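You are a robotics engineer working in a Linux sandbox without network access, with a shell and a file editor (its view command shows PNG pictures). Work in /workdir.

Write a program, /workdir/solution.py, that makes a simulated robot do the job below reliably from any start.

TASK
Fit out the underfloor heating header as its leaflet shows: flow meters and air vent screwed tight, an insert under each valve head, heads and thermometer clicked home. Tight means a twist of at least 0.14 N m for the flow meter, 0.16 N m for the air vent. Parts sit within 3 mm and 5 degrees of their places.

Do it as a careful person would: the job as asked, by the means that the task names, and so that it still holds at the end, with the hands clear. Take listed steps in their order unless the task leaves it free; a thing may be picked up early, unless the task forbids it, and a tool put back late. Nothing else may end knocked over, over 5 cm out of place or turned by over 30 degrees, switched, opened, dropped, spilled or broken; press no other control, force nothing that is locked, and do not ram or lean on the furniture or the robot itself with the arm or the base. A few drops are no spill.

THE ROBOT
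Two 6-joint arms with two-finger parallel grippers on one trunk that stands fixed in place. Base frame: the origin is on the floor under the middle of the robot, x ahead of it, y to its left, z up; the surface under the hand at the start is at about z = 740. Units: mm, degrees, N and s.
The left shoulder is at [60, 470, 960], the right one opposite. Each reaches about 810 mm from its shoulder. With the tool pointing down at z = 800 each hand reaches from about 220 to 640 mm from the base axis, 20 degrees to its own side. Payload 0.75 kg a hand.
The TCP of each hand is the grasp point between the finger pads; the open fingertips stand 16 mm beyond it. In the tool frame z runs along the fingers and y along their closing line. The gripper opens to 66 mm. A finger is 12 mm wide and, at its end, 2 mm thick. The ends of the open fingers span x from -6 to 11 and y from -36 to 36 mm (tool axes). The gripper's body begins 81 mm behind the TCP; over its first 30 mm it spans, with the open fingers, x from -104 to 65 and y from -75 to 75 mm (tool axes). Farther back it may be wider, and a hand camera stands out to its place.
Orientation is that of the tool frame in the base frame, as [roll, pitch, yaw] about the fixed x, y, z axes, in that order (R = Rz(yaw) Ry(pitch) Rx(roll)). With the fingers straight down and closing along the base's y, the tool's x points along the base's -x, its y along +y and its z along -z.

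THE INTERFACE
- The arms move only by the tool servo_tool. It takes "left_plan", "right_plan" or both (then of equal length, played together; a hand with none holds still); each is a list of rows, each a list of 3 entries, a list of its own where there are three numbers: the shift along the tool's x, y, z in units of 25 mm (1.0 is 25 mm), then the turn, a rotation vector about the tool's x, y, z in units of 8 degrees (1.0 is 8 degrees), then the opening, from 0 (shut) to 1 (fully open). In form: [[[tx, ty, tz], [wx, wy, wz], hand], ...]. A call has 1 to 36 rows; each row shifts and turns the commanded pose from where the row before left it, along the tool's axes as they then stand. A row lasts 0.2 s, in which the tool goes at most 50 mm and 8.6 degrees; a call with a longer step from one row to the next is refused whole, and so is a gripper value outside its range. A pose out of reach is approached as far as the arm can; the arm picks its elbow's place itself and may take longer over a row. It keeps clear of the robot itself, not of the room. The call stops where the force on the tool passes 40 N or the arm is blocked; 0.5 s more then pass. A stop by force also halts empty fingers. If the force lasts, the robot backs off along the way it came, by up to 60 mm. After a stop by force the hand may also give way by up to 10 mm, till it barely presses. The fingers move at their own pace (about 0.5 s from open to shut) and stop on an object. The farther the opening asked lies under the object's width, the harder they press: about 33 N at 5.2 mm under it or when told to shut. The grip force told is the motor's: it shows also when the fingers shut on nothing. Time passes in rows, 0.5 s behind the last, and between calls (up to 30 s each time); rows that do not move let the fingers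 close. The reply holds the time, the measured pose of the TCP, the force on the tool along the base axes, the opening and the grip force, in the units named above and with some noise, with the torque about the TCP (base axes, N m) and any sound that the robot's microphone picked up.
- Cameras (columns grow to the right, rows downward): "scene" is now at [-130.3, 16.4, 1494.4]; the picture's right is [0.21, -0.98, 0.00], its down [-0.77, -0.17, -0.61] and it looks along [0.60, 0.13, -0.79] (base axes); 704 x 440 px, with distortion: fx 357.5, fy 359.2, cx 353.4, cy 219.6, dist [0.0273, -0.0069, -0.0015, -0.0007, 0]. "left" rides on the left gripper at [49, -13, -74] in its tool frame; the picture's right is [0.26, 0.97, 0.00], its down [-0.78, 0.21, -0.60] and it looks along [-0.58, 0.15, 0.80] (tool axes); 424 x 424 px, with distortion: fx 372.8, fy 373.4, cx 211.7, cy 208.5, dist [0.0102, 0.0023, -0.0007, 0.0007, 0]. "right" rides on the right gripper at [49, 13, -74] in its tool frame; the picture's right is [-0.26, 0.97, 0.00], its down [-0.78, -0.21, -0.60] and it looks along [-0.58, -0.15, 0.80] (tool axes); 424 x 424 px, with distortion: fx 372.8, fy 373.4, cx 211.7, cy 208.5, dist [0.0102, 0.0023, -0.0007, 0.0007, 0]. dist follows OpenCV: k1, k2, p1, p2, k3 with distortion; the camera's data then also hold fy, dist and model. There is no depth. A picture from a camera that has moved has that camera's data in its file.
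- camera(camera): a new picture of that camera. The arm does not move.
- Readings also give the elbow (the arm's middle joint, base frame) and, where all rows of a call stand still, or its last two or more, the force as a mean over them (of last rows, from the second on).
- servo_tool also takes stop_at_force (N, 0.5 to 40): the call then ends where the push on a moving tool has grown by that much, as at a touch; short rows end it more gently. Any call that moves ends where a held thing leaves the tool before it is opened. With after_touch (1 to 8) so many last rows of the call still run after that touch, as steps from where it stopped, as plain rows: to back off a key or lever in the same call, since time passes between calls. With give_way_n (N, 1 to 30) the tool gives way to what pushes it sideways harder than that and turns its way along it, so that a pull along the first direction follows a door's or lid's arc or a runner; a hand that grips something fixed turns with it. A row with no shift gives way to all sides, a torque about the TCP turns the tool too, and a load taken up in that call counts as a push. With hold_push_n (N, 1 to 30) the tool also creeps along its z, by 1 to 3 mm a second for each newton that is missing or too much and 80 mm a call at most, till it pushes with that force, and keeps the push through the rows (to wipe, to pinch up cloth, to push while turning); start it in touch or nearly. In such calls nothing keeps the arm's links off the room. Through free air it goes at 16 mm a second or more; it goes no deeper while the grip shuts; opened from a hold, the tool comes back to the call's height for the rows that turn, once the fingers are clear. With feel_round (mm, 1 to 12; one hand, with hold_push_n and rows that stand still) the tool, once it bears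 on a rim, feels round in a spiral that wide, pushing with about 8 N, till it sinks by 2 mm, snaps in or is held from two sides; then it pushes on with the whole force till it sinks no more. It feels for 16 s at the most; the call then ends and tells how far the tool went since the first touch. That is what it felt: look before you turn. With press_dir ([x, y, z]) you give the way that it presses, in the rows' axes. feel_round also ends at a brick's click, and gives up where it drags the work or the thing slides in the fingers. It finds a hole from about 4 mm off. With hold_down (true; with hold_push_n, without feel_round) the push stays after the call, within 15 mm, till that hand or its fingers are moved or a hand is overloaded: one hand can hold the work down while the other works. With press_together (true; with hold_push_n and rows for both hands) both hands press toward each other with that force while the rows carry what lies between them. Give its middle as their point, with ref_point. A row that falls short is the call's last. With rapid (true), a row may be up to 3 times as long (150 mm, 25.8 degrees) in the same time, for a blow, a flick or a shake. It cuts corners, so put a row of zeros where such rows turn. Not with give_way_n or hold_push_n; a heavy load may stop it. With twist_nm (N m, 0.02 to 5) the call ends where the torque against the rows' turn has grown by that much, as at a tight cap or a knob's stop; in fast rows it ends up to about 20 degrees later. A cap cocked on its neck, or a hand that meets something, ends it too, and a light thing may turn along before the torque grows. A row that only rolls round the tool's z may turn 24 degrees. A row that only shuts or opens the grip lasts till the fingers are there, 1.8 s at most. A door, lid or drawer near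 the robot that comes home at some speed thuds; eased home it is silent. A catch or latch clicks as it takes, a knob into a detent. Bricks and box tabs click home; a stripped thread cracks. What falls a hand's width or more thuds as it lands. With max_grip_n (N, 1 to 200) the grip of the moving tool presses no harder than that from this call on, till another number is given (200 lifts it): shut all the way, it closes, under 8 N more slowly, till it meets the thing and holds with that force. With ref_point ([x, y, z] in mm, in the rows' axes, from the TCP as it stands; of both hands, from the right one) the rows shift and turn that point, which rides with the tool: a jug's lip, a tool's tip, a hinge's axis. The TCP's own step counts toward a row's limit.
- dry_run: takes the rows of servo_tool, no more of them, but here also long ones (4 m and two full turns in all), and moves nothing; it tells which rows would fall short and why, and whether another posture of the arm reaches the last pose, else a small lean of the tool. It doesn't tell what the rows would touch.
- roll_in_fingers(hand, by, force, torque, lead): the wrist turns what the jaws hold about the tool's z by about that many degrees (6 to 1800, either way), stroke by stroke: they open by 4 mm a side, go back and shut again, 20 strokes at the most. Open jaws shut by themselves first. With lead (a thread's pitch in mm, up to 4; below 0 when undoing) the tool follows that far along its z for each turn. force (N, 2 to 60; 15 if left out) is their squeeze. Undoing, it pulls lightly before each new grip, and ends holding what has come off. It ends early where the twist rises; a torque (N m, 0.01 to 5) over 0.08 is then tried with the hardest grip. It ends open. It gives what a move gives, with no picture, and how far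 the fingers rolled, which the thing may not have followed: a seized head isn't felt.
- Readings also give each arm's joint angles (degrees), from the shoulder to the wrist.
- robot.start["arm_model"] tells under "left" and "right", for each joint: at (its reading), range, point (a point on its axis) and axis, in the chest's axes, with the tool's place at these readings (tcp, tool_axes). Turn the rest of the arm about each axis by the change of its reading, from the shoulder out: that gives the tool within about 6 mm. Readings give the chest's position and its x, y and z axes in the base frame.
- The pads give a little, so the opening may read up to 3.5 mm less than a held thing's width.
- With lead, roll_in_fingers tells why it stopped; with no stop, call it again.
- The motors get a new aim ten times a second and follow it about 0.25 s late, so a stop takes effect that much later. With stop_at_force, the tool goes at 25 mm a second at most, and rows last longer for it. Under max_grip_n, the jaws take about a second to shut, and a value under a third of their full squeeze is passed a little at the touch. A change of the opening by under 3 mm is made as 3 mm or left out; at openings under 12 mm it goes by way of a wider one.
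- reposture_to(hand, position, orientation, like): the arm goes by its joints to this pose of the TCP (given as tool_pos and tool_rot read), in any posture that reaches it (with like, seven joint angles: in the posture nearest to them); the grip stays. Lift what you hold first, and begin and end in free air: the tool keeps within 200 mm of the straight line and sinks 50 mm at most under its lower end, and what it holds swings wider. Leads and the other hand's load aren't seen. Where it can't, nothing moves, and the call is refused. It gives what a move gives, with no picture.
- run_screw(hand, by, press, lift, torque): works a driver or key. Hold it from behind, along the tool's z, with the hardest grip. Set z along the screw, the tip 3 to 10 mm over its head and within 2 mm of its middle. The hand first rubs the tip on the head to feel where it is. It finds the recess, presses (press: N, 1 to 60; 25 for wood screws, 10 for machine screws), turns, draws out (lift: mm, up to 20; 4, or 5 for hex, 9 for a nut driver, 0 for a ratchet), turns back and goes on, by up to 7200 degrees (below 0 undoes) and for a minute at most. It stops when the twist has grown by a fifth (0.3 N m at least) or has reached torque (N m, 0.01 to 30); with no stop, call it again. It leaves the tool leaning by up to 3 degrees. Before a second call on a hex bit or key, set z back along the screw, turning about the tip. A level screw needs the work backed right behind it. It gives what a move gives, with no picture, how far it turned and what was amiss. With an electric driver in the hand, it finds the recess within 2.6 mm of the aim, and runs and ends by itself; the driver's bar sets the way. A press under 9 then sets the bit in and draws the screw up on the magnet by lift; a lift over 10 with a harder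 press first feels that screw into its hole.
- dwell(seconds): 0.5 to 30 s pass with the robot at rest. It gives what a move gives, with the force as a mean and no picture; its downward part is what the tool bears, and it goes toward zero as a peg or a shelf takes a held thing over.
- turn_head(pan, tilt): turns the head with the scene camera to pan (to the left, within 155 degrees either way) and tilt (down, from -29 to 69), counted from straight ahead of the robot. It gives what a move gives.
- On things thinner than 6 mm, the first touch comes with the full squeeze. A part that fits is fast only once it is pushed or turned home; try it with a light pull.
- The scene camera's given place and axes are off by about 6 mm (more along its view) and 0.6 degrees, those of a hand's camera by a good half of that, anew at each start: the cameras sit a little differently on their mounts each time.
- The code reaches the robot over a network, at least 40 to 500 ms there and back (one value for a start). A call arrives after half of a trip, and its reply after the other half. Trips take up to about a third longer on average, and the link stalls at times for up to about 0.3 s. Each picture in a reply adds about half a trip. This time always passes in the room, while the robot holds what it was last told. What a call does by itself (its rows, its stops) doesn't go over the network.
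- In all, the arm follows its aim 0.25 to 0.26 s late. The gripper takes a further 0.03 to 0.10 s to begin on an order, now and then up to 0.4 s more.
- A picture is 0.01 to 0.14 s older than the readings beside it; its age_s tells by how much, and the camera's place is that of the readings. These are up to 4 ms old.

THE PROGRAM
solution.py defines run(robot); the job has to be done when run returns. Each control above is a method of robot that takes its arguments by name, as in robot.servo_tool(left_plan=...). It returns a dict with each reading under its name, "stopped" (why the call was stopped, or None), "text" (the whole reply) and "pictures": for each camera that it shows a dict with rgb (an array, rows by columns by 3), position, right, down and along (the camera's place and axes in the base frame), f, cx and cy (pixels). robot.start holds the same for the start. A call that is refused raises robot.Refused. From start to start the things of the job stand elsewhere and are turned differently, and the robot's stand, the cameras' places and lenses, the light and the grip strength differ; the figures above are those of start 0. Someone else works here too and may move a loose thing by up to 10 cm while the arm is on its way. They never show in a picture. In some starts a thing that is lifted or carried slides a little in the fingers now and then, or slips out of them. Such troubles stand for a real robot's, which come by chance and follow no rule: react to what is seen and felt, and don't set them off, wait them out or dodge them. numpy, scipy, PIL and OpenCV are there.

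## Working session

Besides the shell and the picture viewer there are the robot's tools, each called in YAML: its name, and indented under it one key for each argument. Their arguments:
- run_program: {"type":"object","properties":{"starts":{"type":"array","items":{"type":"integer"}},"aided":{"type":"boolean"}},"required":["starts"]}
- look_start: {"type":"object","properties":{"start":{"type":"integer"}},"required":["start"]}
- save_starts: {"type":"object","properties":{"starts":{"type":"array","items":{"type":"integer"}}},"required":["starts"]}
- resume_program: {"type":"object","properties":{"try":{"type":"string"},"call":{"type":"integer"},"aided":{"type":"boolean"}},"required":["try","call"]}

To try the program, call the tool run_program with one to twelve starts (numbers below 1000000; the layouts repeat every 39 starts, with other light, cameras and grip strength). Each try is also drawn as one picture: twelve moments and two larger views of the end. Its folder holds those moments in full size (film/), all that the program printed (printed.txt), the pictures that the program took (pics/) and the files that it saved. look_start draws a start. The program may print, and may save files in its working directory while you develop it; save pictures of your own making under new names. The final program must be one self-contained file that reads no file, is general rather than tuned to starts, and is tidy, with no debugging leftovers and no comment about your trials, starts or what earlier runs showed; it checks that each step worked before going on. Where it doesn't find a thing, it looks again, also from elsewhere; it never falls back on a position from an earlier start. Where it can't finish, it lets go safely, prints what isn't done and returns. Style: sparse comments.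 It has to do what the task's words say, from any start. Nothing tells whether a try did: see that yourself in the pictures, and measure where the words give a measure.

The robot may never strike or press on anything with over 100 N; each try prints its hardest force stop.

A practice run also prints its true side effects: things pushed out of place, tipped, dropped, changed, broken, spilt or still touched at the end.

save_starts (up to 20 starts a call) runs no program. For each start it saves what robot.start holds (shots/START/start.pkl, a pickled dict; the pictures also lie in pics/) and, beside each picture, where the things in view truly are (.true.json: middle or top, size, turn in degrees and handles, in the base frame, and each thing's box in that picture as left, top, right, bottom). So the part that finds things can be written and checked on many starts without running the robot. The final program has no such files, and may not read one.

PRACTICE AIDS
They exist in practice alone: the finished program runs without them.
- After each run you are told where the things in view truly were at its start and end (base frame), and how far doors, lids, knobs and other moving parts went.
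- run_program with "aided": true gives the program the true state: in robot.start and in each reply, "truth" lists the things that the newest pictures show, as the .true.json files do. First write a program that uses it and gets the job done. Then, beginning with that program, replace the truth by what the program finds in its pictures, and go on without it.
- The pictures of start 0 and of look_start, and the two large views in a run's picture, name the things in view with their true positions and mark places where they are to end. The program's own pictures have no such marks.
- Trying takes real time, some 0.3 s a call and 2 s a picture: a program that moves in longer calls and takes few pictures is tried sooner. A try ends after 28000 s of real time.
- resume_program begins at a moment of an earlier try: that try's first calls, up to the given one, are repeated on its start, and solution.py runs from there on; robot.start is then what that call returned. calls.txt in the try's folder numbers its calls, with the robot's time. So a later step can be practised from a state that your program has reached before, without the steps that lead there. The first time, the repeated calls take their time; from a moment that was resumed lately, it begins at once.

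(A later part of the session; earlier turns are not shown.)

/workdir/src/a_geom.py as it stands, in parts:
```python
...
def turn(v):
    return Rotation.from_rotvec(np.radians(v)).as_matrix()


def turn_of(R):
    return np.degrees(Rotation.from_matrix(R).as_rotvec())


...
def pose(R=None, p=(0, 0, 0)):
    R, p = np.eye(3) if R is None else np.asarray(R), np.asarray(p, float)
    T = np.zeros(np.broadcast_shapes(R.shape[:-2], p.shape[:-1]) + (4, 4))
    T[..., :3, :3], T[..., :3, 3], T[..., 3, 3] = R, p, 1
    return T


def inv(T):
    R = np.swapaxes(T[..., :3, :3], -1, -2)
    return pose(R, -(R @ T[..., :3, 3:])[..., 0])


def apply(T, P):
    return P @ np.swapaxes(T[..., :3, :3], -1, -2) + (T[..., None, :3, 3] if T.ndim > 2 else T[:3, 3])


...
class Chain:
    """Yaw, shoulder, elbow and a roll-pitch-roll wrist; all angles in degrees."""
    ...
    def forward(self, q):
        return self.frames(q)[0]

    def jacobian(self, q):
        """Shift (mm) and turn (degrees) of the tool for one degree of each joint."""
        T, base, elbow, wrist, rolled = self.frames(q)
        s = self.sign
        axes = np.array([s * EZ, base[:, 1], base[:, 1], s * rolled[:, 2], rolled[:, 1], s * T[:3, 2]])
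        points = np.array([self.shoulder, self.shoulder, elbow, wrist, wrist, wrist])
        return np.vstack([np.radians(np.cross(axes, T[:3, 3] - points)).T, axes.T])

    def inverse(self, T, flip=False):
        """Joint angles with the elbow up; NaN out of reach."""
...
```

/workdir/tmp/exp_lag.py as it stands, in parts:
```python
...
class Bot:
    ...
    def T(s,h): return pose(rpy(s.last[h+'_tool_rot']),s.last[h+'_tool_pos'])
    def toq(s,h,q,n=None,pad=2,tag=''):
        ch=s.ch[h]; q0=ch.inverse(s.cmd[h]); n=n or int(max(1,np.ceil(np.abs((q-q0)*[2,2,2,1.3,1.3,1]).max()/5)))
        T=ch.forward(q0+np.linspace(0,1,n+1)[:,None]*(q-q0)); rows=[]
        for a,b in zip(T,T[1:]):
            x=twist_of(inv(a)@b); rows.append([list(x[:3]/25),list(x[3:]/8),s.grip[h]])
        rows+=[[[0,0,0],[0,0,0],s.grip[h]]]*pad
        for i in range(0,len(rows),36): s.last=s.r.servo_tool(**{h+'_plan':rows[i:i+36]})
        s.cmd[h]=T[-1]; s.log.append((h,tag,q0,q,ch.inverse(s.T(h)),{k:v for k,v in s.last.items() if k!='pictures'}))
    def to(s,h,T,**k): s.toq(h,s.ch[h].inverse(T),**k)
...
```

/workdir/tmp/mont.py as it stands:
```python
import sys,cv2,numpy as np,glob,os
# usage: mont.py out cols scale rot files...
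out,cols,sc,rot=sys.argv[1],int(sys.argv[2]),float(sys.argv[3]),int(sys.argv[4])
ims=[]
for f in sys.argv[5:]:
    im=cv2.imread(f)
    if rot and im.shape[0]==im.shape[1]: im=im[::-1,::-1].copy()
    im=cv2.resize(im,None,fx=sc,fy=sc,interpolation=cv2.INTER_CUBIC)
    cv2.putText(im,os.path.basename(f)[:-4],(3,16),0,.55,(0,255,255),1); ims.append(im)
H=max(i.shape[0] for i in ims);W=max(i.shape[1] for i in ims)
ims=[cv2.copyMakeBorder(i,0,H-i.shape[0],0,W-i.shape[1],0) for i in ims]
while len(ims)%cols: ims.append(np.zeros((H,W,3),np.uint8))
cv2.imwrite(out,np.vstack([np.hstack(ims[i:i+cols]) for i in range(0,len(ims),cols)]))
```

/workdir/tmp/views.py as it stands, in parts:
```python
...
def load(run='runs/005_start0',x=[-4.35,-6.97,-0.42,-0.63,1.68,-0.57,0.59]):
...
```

```bash
cd /workdir; P=runs/007_start0/pics; python3 tmp/mont.py tmp/a.png 4 1.05 1 $(ls $P/*_right.png | tail -n +2| head -8); cat > tmp/lag.py <<'E'
import sys,pickle; sys.path.insert(0,'src')
from a_geom import *
np.set_printoptions(suppress=True,linewidth=220,precision=2)
for run in ('007_start0','007_start3','007_start7'):
    st,log,_=pickle.load(open(f'runs/{run}/log.pkl','rb'))
    print(run); K={'left':[],'right':[]}
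    big=[l for l in log if l[1]=='big']
    for i in range(0,len(big),4):
        a,b=big[i+1],big[i+3]; sg=np.array([1,1,-1,1,1,1])
        la,lb=a[3]-a[4],b[3]-b[4]
        print(a[0][0],a[3].round(0),'mid',(la+lb)/2,'half',sg*(lb-la)/2)
        ch=Chain(st['arm_model'][a[0]],st['chest position']); tau=[]
        for l in (a,b):
            J=ch.jacobian(l[4]); h=l[0]; tau.append(np.degrees(J[:3]).T@l[5][h+'_mean force']/1000+J[3:].T@l[5][h+'_wrist_torque'])
        print('      tau mid',(tau[0]+tau[1])/2,'half',sg*(tau[1]-tau[0])/2,'k',(tau[1]-tau[0])/(la-lb))
    if run[-1]=='0':
        for l in log:
            if l[1] in('small','wait'): print(l[1],l[3]-big[5][3],l[4]-big[7][4],l[3]-l[4])
E
python3 tmp/lag.py
```

```text
007_start0
l [ 39.   6. 115.   0.  59.   9.] mid [-0.04 -0.26  0.22 -0.04 -0.16  0.13] half [0.1  0.87 0.34 0.26 0.24 0.22]
      tau mid [-0.02  0.43 -0.   -0.02 -0.2   0.01] half [-0.19  0.37 -3.95 -0.26  2.01 -0.09] k [ 1.85 -0.43 11.74  1.   -8.48  0.39]
l [ 45.  20. 102.  27.   8. -30.] mid [-0.11 -0.34  0.01  1.4  -0.25 -1.37] half [ 0.25  1.15  0.49 -1.41  0.33  1.64]
      tau mid [ 0.11  0.74  0.17 -0.02  0.03 -0.01] half [ 1.02 -1.74 -2.31 -0.08  0.93 -0.06] k [-4.08  1.51  4.71 -0.06 -2.81  0.04]
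l [ 53.  43.  59. -37.  47.  56.] mid [ 0.05 -0.88  0.32 -0.2  -0.25  0.44] half [ 0.09  1.45  0.77  0.39  0.59 -0.06]
      tau mid [ 0.29  0.69 -0.03  0.07 -0.36 -0.  ] half [-2.31  0.13 -4.32  0.19  3.46 -0.08] k [24.62 -0.09  5.6  -0.5  -5.86 -1.28]
r [ 39.   6. 115.   0.  59.   9.] mid [ 0.2   0.06 -0.2  -0.43  0.1   0.42] half [ 0.21  1.01  0.49 -0.03  0.3   0.32]
      tau mid [-0.    0.54  0.1   0.   -0.23 -0.  ] half [-0.26  0.44 -4.59 -0.28  2.52 -0.09] k [ 1.25 -0.44  9.28 -9.86 -8.52  0.29]
r [ 45.  20. 102.  27.   8. -30.] mid [ 0.04 -0.23 -0.27 -1.22 -0.1   1.  ] half [ 0.26  1.23  0.48 -1.07  0.2   1.18]
      tau mid [0.01 1.06 0.39 0.03 0.1  0.04] half [ 0.52 -1.87 -2.75 -0.04  1.11  0.01] k [-2.02  1.52  5.76 -0.04 -5.6  -0.01]
r [ 53.  43.  59. -37.  47.  56.] mid [ 0.07 -0.51 -0.29 -0.33  0.05  0.22] half [ 0.12  1.43  0.58  0.38  0.19 -0.03]
      tau mid [ 0.2   1.01  0.3   0.18 -0.17  0.02] half [-2.68  0.29 -4.99  0.23  4.04 -0.09] k [ 22.23  -0.2    8.6   -0.62 -21.61  -3.19]
small [ 0.1   0.26 -0.2   0.14  0.2   0.14] [ 0.15  0.29 -0.37 -2.15  0.38  2.54] [ 0.09  0.79 -0.32  2.28 -0.1  -2.13]
small [ 0.2   0.52 -0.4   0.28  0.4   0.28] [ 0.21  0.58 -0.41 -0.45  0.34  1.34] [ 0.13  0.75 -0.47  0.72  0.14 -0.79]
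small [ 0.3   0.78 -0.6   0.42  0.6   0.42] [ 0.26  0.89 -0.78  0.55  1.06  0.47] [ 0.18  0.7  -0.3  -0.13 -0.38  0.22]
small [ 0.2   0.52 -0.4   0.28  0.4   0.28] [ 0.27  0.89 -0.82  0.34  0.97  0.48] [ 0.08  0.44 -0.07 -0.06 -0.49  0.07]
small [ 0.1   0.26 -0.2   0.14  0.2   0.14] [ 0.22  0.91 -0.85  0.91  1.05 -0.44] [ 0.03  0.17  0.16 -0.78 -0.77  0.85]
small [0. 0. 0. 0. 0. 0.] [ 0.25  0.91 -0.83 -2.14  0.42  2.33] [-0.11 -0.1   0.35  2.13 -0.34 -2.06]
small [-0.15 -0.39  0.3  -0.21 -0.3  -0.21] [-0.04  0.92 -0.48  1.29  0.19 -1.46] [ 0.03 -0.49  0.3  -1.5  -0.41  1.52]
small [-0.3  -0.78  0.6  -0.42 -0.6  -0.42] [-0.2   0.95 -0.31  1.56  0.2  -2.3 ] [ 0.04 -0.91  0.43 -1.98 -0.72  2.14]
small [-0.45 -1.17  0.9  -0.63 -0.9  -0.63] [-0.24  0.9   0.23  0.15 -0.62 -1.22] [-0.07 -1.25  0.19 -0.79 -0.2   0.86]
small [-0.6  -1.56  1.2  -0.84 -1.2  -0.84] [-0.46  0.67  0.38  0.26 -0.67 -1.97] [ 0.   -1.42  0.34 -1.1  -0.45  1.4 ]
small [-0.75 -1.95  1.5  -1.05 -1.5  -1.05] [-0.54  0.3   0.44 -3.37 -0.6   1.39] [-0.07 -1.43  0.58  2.31 -0.82 -2.17]
small [-0.9  -2.34  1.8  -1.26 -1.8  -1.26] [-0.51 -0.19  0.94 -4.28 -1.26  2.09] [-0.24 -1.34  0.38  3.01 -0.46 -3.08]
small [-1.05 -2.73  2.1  -1.47 -2.1  -1.47] [-0.81 -0.45  1.14 -0.63 -1.46 -2.13] [-0.09 -1.47  0.47 -0.84 -0.56  0.93]
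small [-1.1  -2.86  2.2  -1.54 -2.2  -1.54] [-0.89 -0.5   1.18  0.31 -1.48 -3.04] [-0.07 -1.54  0.54 -1.86 -0.64  1.77]
small [-1.15 -2.99  2.3  -1.61 -2.3  -1.61] [-0.94 -0.79  1.56 -2.4  -1.8  -0.58] [-0.06 -1.39  0.26  0.78 -0.42 -0.76]
small [-1.2  -3.12  2.4  -1.68 -2.4  -1.68] [-0.95 -0.88  1.44 -3.98 -1.68  0.93] [-0.1  -1.42  0.48  2.29 -0.64 -2.34]
small [-1.25 -3.25  2.5  -1.75 -2.5  -1.75] [-1.08 -0.93  1.48 -2.78 -1.72 -0.33] [-0.03 -1.51  0.53  1.02 -0.7  -1.15]
small [-1.3  -3.38  2.6  -1.82 -2.6  -1.82] [-1.07 -1.23  1.61 -2.32 -1.88 -1.18] [-0.08 -1.34  0.51  0.5  -0.64 -0.37]
wait [-1.3  -3.38  2.6  -1.82 -2.6  -1.82] [-1.07 -1.24  1.6  -2.39 -1.87 -1.12] [-0.08 -1.33  0.51  0.56 -0.65 -0.43]
wait [-1.3  -3.38  2.6  -1.82 -2.6  -1.82] [-1.07 -1.24  1.6  -2.39 -1.87 -1.12] [-0.08 -1.33  0.51  0.56 -0.65 -0.43]
wait [-1.3  -3.38  2.6  -1.82 -2.6  -1.82] [-1.07 -1.24  1.6  -2.39 -1.87 -1.12] [-0.08 -1.33  0.51  0.56 -0.65 -0.43]
007_start3
l [ 39.   6. 115.   0.  59.   9.] mid [ 0.08 -0.   -0.18 -0.61  0.07  0.4 ] half [0.1  0.93 0.58 0.01 0.35 0.19]
      tau mid [ 0.06  0.51  0.12  0.03 -0.12 -0.01] half [ 0.01  0.9  -5.02 -0.19  2.6  -0.1 ] k [-0.13 -0.97  8.65 15.97 -7.39  0.5 ]
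l [ 45.  20. 102.  27.   8. -30.] mid [ 0.04 -0.21 -0.22 -1.85 -0.23  1.49] half [ 0.14  1.08  0.52  0.33  0.2  -0.33]
      tau mid [ 0.18  0.79  0.29 -0.06  0.18 -0.06] half [ 0.91 -1.15 -3.41 -0.06  1.44 -0.  ] k [-6.59  1.06  6.55  0.18 -7.37 -0.01]
l [ 53.  43.  59. -37.  47.  56.] mid [ 0.11 -0.6  -0.07 -0.45  0.    0.21] half [0.09 1.09 0.32 0.21 0.13 0.15]
      tau mid [ 0.17  0.87  0.09  0.09 -0.25  0.01] half [-2.66  0.73 -5.32  0.25  4.14 -0.11] k [ 28.31  -0.67  16.56  -1.21 -32.47   0.77]
r [ 39.   6. 115.  -0.  59.   9.] mid [ 0.01 -0.25  0.15  0.01 -0.16  0.  ] half [0.07 1.05 0.46 0.22 0.24 0.16]
      tau mid [ 0.01  0.56 -0.01  0.01 -0.32 -0.01] half [-0.22  0.33 -4.32 -0.25  2.41 -0.07] k [  3.01  -0.31   9.42   1.16 -10.23   0.46]
r [ 45.  20. 102.  27.   8. -30.] mid [-0.04 -0.49  0.03  0.56 -0.12 -0.49] half [ 0.15  1.19  0.49 -2.4   0.26  2.49]
      tau mid [-0.04  1.    0.17  0.02  0.    0.03] half [ 0.93 -1.86 -2.5  -0.1   1.09 -0.08] k [-6.05  1.56  5.15 -0.04 -4.25  0.03]
r [ 53.  43.  59. -37.  47.  56.] mid [ 0.04 -0.94  0.17 -0.09 -0.25  0.2 ] half [0.14 1.35 0.31 0.06 0.08 0.14]
      tau mid [ 0.15  1.06  0.31  0.12 -0.18  0.02] half [-2.51  0.11 -4.78  0.16  3.95 -0.13] k [ 17.94  -0.08  15.4   -2.79 -48.33   0.89]
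007_start7
l [ 39.   6. 115.  -0.  59.   9.] mid [ 0.19  0.09 -0.2  -0.4   0.21  0.55] half [ 0.23  0.87  0.23 -0.06  0.02  0.41]
      tau mid [-0.05  0.4  -0.06 -0.03 -0.23 -0.01] half [-0.19  0.67 -4.78 -0.3   2.49 -0.1 ] k [   0.82   -0.76   20.37   -5.22 -106.49    0.23]
l [ 45.  20. 102.  27.   8. -30.] mid [ 0.12 -0.09 -0.23 -2.48 -0.08  2.33] half [ 0.09  1.03  0.2   1.7   0.12 -1.71]
      tau mid [ 0.02  0.88  0.35 -0.    0.09 -0.  ] half [ 0.58 -1.37 -3.2  -0.01  1.27  0.05] k [ -6.26   1.33  16.3    0.01 -10.89   0.03]
l [ 53.  43.  59. -37.  47.  56.] mid [ 0.07 -0.45 -0.28 -0.2  -0.1   0.06] half [0.16 1.18 0.21 0.04 0.12 0.25]
      tau mid [ 0.23  0.93  0.37  0.04 -0.09 -0.07] half [-2.64  0.31 -4.99  0.33  3.99 -0.01] k [ 16.86  -0.26  23.61  -9.53 -32.07   0.05]
r [ 39.   6. 115.  -0.  59.   9.] mid [-0.05 -0.37 -0.06  0.49  0.2  -0.24] half [ 0.2   0.88  0.15  0.06 -0.08  0.22]
      tau mid [ 0.07  0.52 -0.02  0.02 -0.26 -0.  ] half [-0.25  0.26 -4.11 -0.27  2.29 -0.09] k [ 1.24 -0.3  27.64  4.29 27.83  0.4 ]
r [ 45.  20. 102.  27.   8. -30.] mid [-0.01 -0.61 -0.15  1.89  0.04 -1.54] half [ 0.1   1.22  0.36  0.6   0.38 -0.36]
      tau mid [0.08 1.01 0.31 0.05 0.07 0.06] half [ 0.59 -1.95 -2.4  -0.11  0.99 -0.08] k [-5.74  1.6   6.73  0.19 -2.61 -0.22]
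r [ 53.  43.  59. -37.  47.  56.] mid [ 0.03 -1.2   0.26  0.51 -0.2  -0.13] half [ 0.07  1.28  0.03  0.07 -0.14  0.29]
      tau mid [ 0.43  0.95  0.08  0.19 -0.34  0.05] half [-2.52 -0.02 -4.36  0.17  3.73 -0.07] k [ 37.72   0.02 164.48  -2.56  27.51   0.25]
```

View /workdir/tmp/a.png

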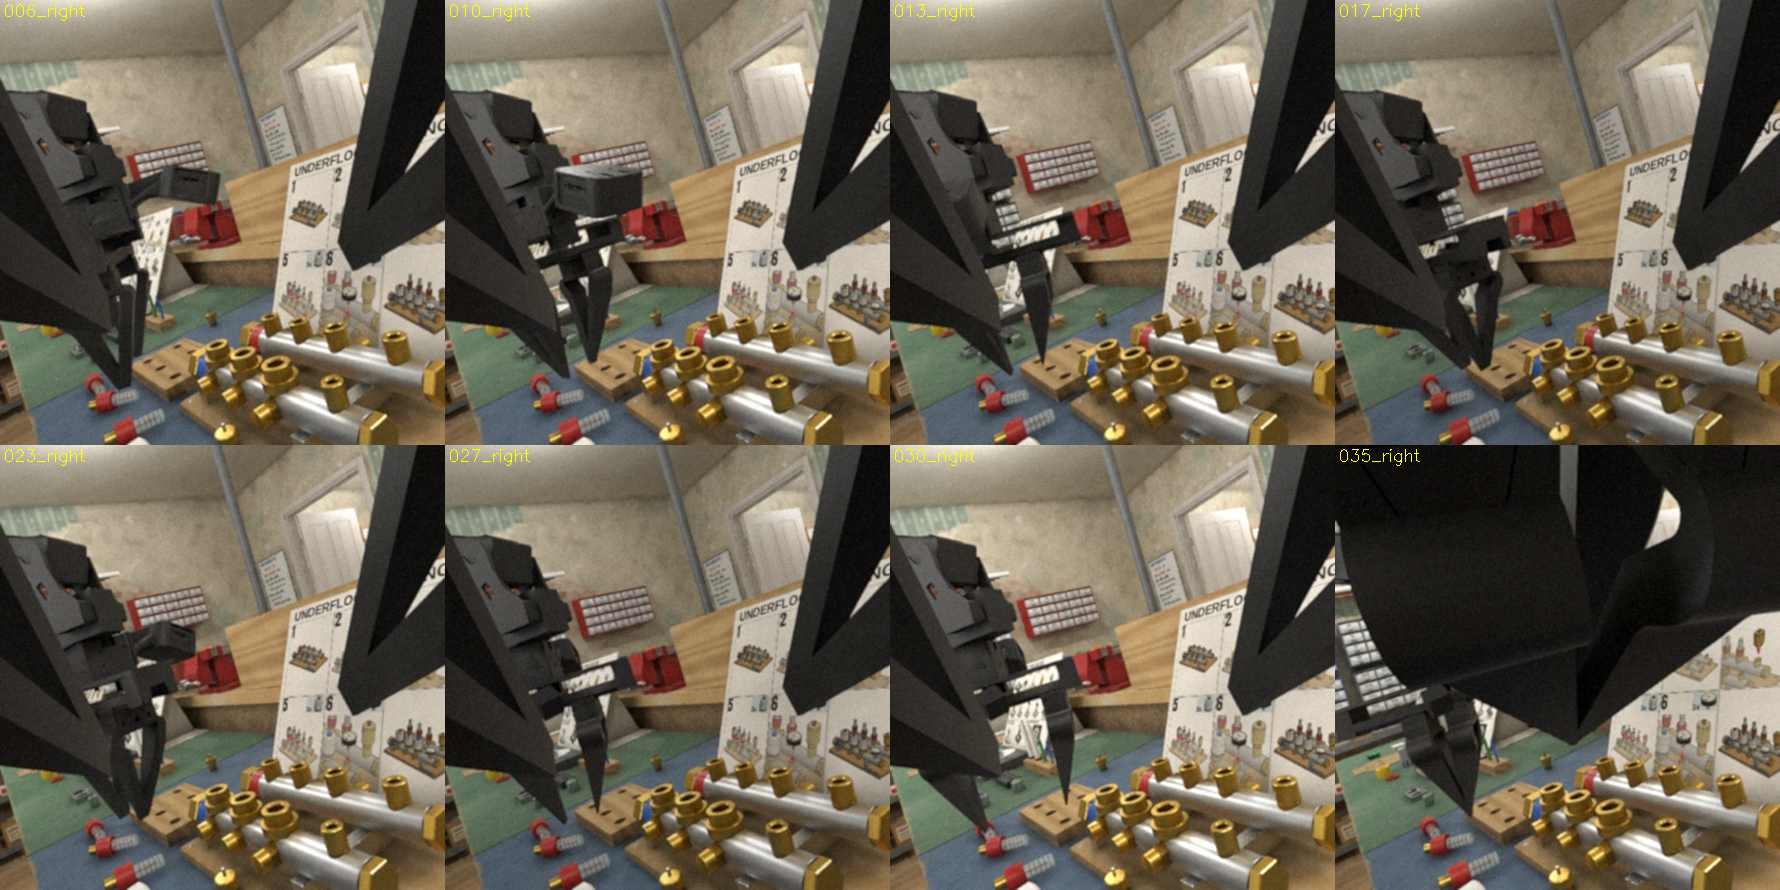

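```bash
cd /workdir; P=runs/007_start0/pics; python3 tmp/mont.py tmp/a.png 5 .9 1 $(ls $P/*_right.png | tail -n 5) $(ls $P/*_left.png | tail -n 5); python3 - <<'E'
import sys,pickle; sys.path.insert(0,'src')
from a_geom import *
np.set_printoptions(suppress=True,linewidth=220,precision=2)
st,log,pics=pickle.load(open(f'runs/007_start0/log.pkl','rb'))
for c,p,r in pics[-10:]:
    R=Rotation.from_euler('xyz',r[c+'_tool_rot'],degrees=True).as_matrix()
    Rc=Rotation.from_matrix(np.array([p['right'],p['down'],p['along']]).T).as_matrix()
    print(c,r[c+'_grip_width'],r[c+'_tool_pos'],r[c+'_tool_rot'],r[c+'_joint angles'],R.T@(p['position']-r[c+'_tool_pos']),turn_of(R.T@Rc),p['position'],p['along'])
for l in log:
    if l[1] in('small','wait') : r=l[5]; print(r['left_tool_pos'],r['left_tool_rot'],r['left_joint angles'],r['left_elbow'],r['left_ft_force'],r['left_wrist_torque'])
E
```

```text
right 0.0 [311.5, -170.3, 963.0] [-179.5, 48.9, -107.6] [37.5, -9.0, 0.0, 133.9, 66.6, 27.6, -88.6] [ 48.46  12.93 -72.7 ] [-25.74 -33.36 100.77] [ 272.4 -248.7  974.2] [ 0.45  0.89 -0.09]
left 0.0 [350.7, 70.9, 883.4] [-179.9, 0.2, -120.1] [54.0, 32.3, 0.0, 77.0, -0.2, 70.7, 114.0] [ 48.48 -11.16 -73.55] [-31.17 -24.    72.4 ] [335.8  23.2 956.8] [ 0.16  0.58 -0.8 ]
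right 13.0 [311.5, -170.3, 962.7] [-179.5, 48.9, -107.5] [37.5, -9.0, 0.0, 133.9, 66.5, 27.6, -88.6] [ 48.43  13.05 -72.82] [-25.64 -33.38 100.77] [ 272.4 -248.8  974. ] [ 0.45  0.89 -0.09]
left 13.0 [350.7, 70.9, 883.4] [-179.9, 0.2, -120.1] [54.0, 32.3, 0.0, 77.0, -0.2, 70.7, 114.0] [ 48.48 -11.16 -73.55] [-31.17 -24.    72.4 ] [335.8  23.2 956.8] [ 0.16  0.58 -0.8 ]
right 25.9 [311.3, -170.4, 962.2] [-179.5, 48.7, -107.5] [37.5, -9.0, 0.0, 133.9, 66.1, 27.6, -88.2] [ 48.6   13.08 -73.02] [-25.65 -33.37 100.82] [ 272.1 -249.1  973.8] [ 0.45  0.89 -0.1 ]
left 25.9 [350.7, 70.9, 883.4] [-179.9, 0.2, -120.1] [54.0, 32.3, 0.0, 77.0, -0.2, 70.7, 114.0] [ 48.48 -11.16 -73.55] [-31.17 -24.    72.4 ] [335.8  23.2 956.8] [ 0.16  0.58 -0.8 ]
right 40.0 [311.0, -169.9, 962.5] [-179.4, 49.2, -107.3] [37.5, -9.0, 0.0, 134.2, 67.7, 27.5, -89.9] [ 48.61  12.88 -72.68] [-25.66 -33.4  100.75] [ 272.2 -248.6  973.1] [ 0.45  0.89 -0.09]
left 40.0 [350.7, 70.9, 883.4] [-179.9, 0.2, -120.1] [54.0, 32.3, 0.0, 77.0, -0.2, 70.7, 114.0] [ 48.48 -11.16 -73.55] [-31.17 -24.01  72.4 ] [335.8  23.2 956.8] [ 0.16  0.58 -0.8 ]
right 53.0 [310.7, -170.5, 961.8] [-179.2, 49.0, -107.1] [37.5, -9.0, 0.0, 134.2, 67.2, 27.5, -89.6] [ 48.61  12.93 -72.72] [-25.67 -33.36 100.76] [ 271.9 -249.2  972.7] [ 0.45  0.89 -0.09]
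left 53.0 [350.7, 70.9, 883.4] [-179.9, 0.2, -120.1] [54.0, 32.3, 0.0, 77.0, -0.2, 70.7, 114.0] [ 48.48 -11.16 -73.55] [-31.17 -24.01  72.4 ] [335.8  23.2 956.8] [ 0.16  0.58 -0.8 ]
[449.5, 61.2, 933.3] [180.0, 50.0, 130.2] [45.1, 19.9, 0.0, 102.3, 24.8, 8.7, -27.6] [172.0, 357.8, 1222.0] [-10.5, 9.0, 0.9] [-0.23, -0.29, 0.17]
[448.8, 60.0, 931.1] [-179.2, 49.9, 130.9] [45.2, 20.2, 0.0, 102.3, 25.9, 8.7, -28.2] [172.3, 357.1, 1221.0] [-10.1, 6.9, 2.8] [0.05, -0.1, 0.02]
[447.5, 58.3, 929.2] [-178.6, 49.4, 131.0] [45.2, 20.6, 0.0, 101.8, 26.7, 9.4, -28.9] [173.0, 355.9, 1219.9] [-8.1, 5.8, 2.8] [0.05, -0.11, -0.04]
[447.9, 58.2, 929.6] [-178.9, 49.5, 130.7] [45.2, 20.6, 0.0, 101.8, 26.9, 9.2, -29.3] [173.0, 355.9, 1219.9] [-2.3, 3.1, 2.4] [0.21, 0.34, -0.11]
[448.0, 58.2, 929.6] [-179.2, 49.5, 130.2] [45.2, 20.6, 0.0, 101.8, 27.2, 9.2, -29.9] [173.0, 355.9, 1219.9] [-0.4, -0.7, 2.2] [0.16, 0.13, -0.12]
[450.1, 59.1, 930.3] [179.8, 49.8, 129.8] [45.2, 20.6, 0.0, 101.8, 24.5, 8.8, -27.5] [174.1, 356.0, 1219.9] [2.9, -3.1, 0.4] [0.1, 0.02, -0.05]
[450.7, 60.8, 929.0] [179.7, 49.9, 129.5] [44.9, 20.6, 0.0, 102.1, 27.6, 8.6, -31.0] [174.1, 356.0, 1219.9] [6.5, -5.3, 0.3] [0.18, 0.4, -0.15]
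[451.1, 62.4, 927.5] [179.1, 49.7, 128.8] [44.8, 20.6, 0.0, 102.4, 28.4, 8.5, -32.3] [173.9, 357.0, 1220.0] [8.3, -7.6, -0.8] [0.23, 0.29, -0.17]
[451.9, 64.9, 925.8] [178.2, 49.8, 128.4] [44.7, 20.6, 0.0, 102.8, 26.7, 7.7, -30.9] [173.9, 357.0, 1220.0] [10.8, -10.5, -3.5] [0.27, 0.3, -0.25]
[453.1, 66.8, 927.1] [177.4, 49.9, 127.6] [44.5, 20.3, 0.0, 103.0, 26.7, 7.7, -31.6] [173.9, 357.9, 1221.0] [11.1, -11.1, -4.6] [0.13, 0.1, -0.12]
[454.2, 68.8, 929.6] [176.7, 49.9, 127.3] [44.5, 19.9, 0.0, 103.1, 23.2, 7.7, -28.4] [172.9, 358.9, 1221.9] [11.4, -8.6, -3.8] [0.12, 0.28, -0.07]
[454.2, 70.2, 932.3] [176.0, 50.4, 126.9] [44.5, 19.5, 0.0, 103.6, 22.3, 7.1, -27.8] [171.9, 360.9, 1223.0] [11.7, -9.2, -4.7] [0.21, 0.4, -0.09]
[455.4, 71.6, 934.4] [175.5, 50.8, 126.2] [44.1, 19.2, 0.0, 103.9, 26.5, 6.8, -32.4] [171.2, 361.8, 1224.0] [11.8, -10.5, -4.0] [0.3, 0.31, -0.19]
[455.7, 71.9, 934.9] [175.6, 50.9, 126.3] [44.1, 19.1, 0.0, 103.9, 26.5, 6.8, -32.5] [171.0, 363.0, 1223.9] [11.7, -10.9, -3.9] [0.21, 0.21, -0.17]
[456.1, 74.3, 935.4] [174.9, 50.9, 126.0] [44.1, 18.9, 0.0, 104.2, 23.2, 6.5, -29.3] [169.9, 363.1, 1224.9] [12.3, -9.7, -4.2] [0.17, 0.4, -0.15]
[456.6, 74.5, 936.6] [174.7, 50.9, 125.9] [44.1, 18.7, 0.0, 104.2, 22.1, 6.5, -28.3] [170.1, 364.1, 1225.0] [8.7, -6.7, -6.5] [-0.04, -0.01, 0.03]
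[457.2, 75.1, 937.0] [174.7, 51.0, 125.9] [43.9, 18.7, 0.0, 104.2, 23.0, 6.5, -29.3] [170.1, 364.1, 1225.0] [8.3, -8.8, -5.7] [-0.03, -0.15, -0.01]
[457.1, 75.2, 939.5] [174.1, 51.3, 125.2] [43.9, 18.5, 0.0, 104.2, 24.1, 6.5, -30.9] [169.0, 365.0, 1226.0] [9.9, -9.2, -5.1] [0.0, -0.18, 0.01]
[457.1, 75.2, 939.6] [174.1, 51.3, 125.2] [43.9, 18.4, 0.0, 104.2, 24.5, 6.5, -31.2] [169.0, 365.0, 1226.0] [10.3, -9.9, -5.2] [0.03, -0.12, -0.03]
[457.1, 75.2, 939.6] [174.1, 51.3, 125.2] [43.9, 18.4, 0.0, 104.2, 24.5, 6.5, -31.2] [169.0, 365.0, 1226.0] [10.5, -10.8, -4.5] [0.0, -0.12, 0.02]
[457.1, 75.2, 939.6] [174.1, 51.3, 125.2] [43.9, 18.4, 0.0, 104.2, 24.5, 6.5, -31.2] [169.0, 365.0, 1226.0] [9.9, -9.8, -5.1] [0.01, -0.13, 0.01]
```

View /workdir/tmp/a.png

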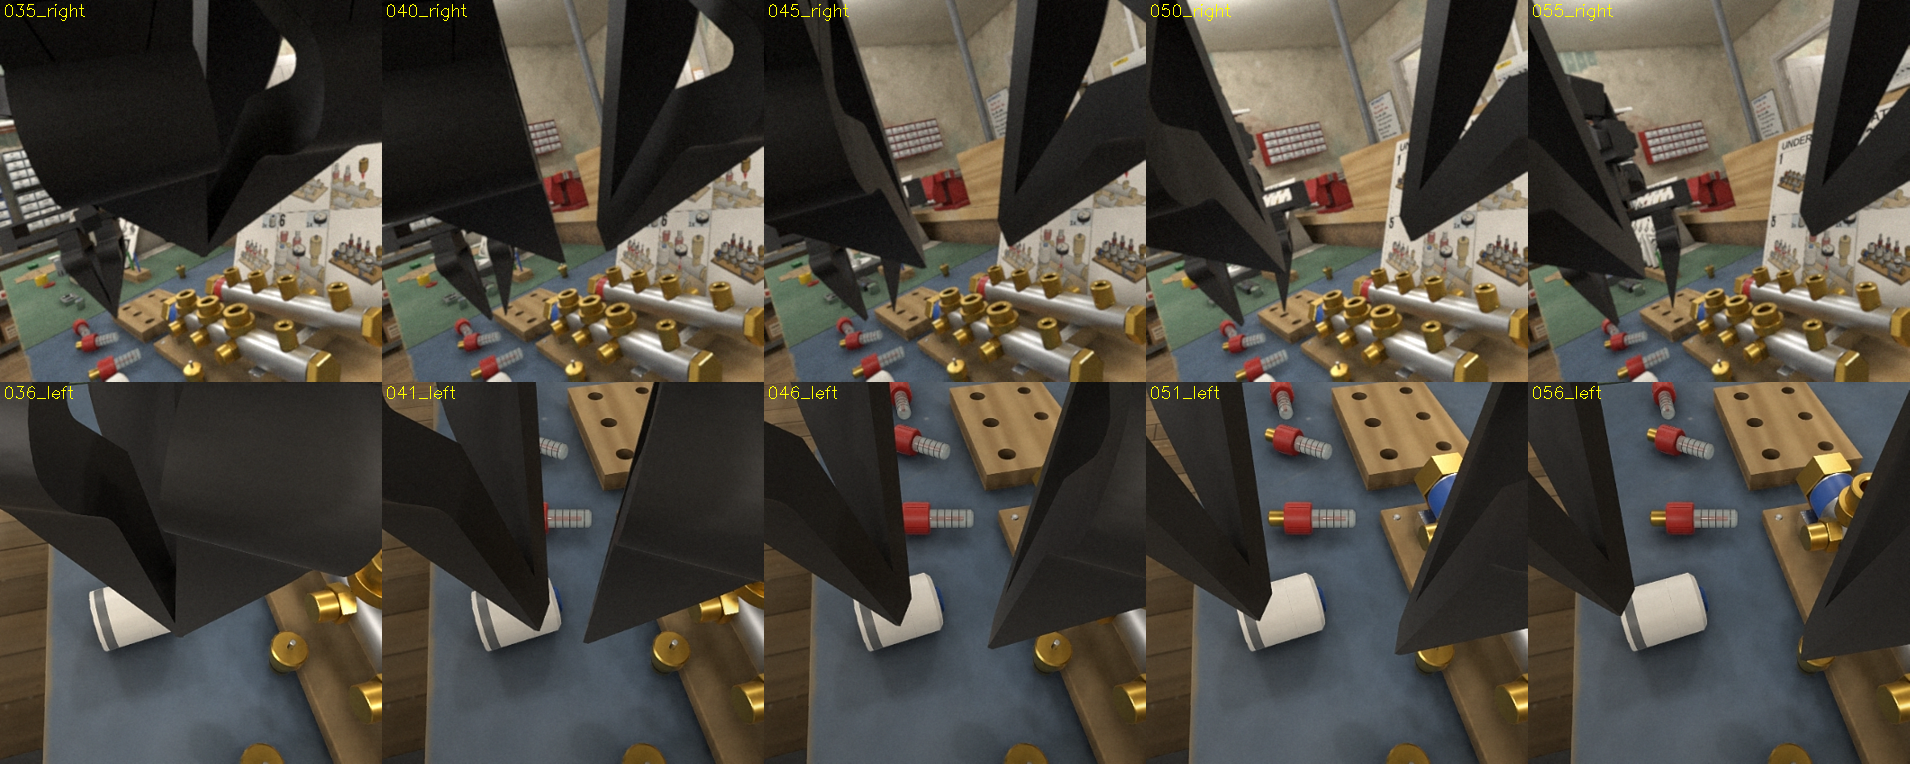

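```bash
cd /workdir; cat > tmp/fing.py <<'E'
import sys,pickle; sys.path.insert(0,'src')
from a_geom import *
np.set_printoptions(suppress=True,linewidth=220,precision=2)
st,log,pics=pickle.load(open(f'runs/007_start0/log.pkl','rb'))
CAL={'left':([-0.45,-0.49,0.51,1.41,-1.45,1.36],[0.78,-2.72,2.88,-0.27,0.11,-0.04]),'right':([-1.87,-0.57,0.21,4.41,0.56,1.4],[2.89,3.29,-5.17,0.09,-0.03,0.92])}
ch={h:Chain(st['arm_model'][h],st['chest position']) for h in CAL}
def T(r,h): return pose(Rotation.from_euler('xyz',r[h+'_tool_rot'],degrees=True).as_matrix(),r[h+'_tool_pos'])
def Tc(p): return pose(Rotation.from_matrix(np.array([p['right'],p['down'],p['along']]).T).as_matrix(),p['position'])
def mount(h):
    M=inv(T(st,h))@Tc(st['pictures'][h]); x=CAL[h][1]; return pose(turn(x[3:])@M[:3,:3],M[:3,3]+x[:3])
def true(r,h): return ch[h].forward(ch[h].inverse(T(r,h))+CAL[h][0])
def proj(x,p):
    n=x[...,:2]/x[...,2:]; k1,k2,p1,p2,k3=p['dist']; a,b=n[...,0],n[...,1]; r=a*a+b*b; s=1+k1*r+k2*r*r
    return np.stack([p['f']*(a*s+2*p1*a*b+p2*(r+2*a*a))+p['cx'],p['fy']*(b*s+p1*(r+2*b*b)+2*p2*a*b)+p['cy']],-1)
def grid(im,u0,v0,s,d):
    im=np.ascontiguousarray((255*(im/255)**.55).astype(np.uint8))
    for u in range(-(-u0//d)*d,u0+int(im.shape[1]/s),d): cv2.putText(im,str(u),(int((u-u0)*s),10),0,.35,(0,255,255)); im[::4,int((u-u0)*s)]=(0,255,0)
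    for v in range(-(-v0//d)*d,v0+int(im.shape[0]/s),d): cv2.putText(im,str(v),(0,int((v-v0)*s)),0,.35,(0,255,255)); im[int((v-v0)*s),::4]=(0,255,0)
    return im
if __name__=='__main__':
    out=[]
    for h,sg in(('left',1),('right',-1)):
        print(mount(h)[:3,3])
        c,p,r=[x for x in pics if x[0]==h][-2]
        for k in (1,-1):
            z,x=np.mgrid[-70:25:.2,-40:45:.2]; P=np.dstack([x,0*x+k*sg*r[h+'_grip_width']/2,z])
            out.append(grid(cv2.remap(p['rgb'],proj(apply(inv(mount(h)),P),p).astype(np.float32),None,1),-40,-70,5,10))
    top=np.hstack(out); out=[]
    R=[x for x in pics if x[0]=='right']
    for i,pl in ((0,'x'),(5,'y'),(2,'y'),(3,'x')):
        c,p,r=R[i]; z,x=np.mgrid[-230:30:.5,-110:102.5:.5]; P=np.dstack([x,0*x,z] if pl=='x' else [0*x,x,z])
        M=inv(true(r,'right')@mount('right'))@true(r,'left'); print(inv(M)[:3,3])
        out.append(grid(cv2.remap(p['rgb'],proj(apply(M,P),p).astype(np.float32),None,1),-110,-230,2,20))
    cv2.imwrite('tmp/a.png',np.vstack([top,np.hstack(out)])[...,::-1])
E
python3 tmp/fing.py
```

```text
[ 49.01 -13.99 -71.18]
[ 51.3  16.1 -78.5]
[ -75.73 -329.19  -87.3 ]
[325.95 -78.6  -86.47]
[-327.42   76.44  -85.37]
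[-178.5   284.73  -85.57]
```

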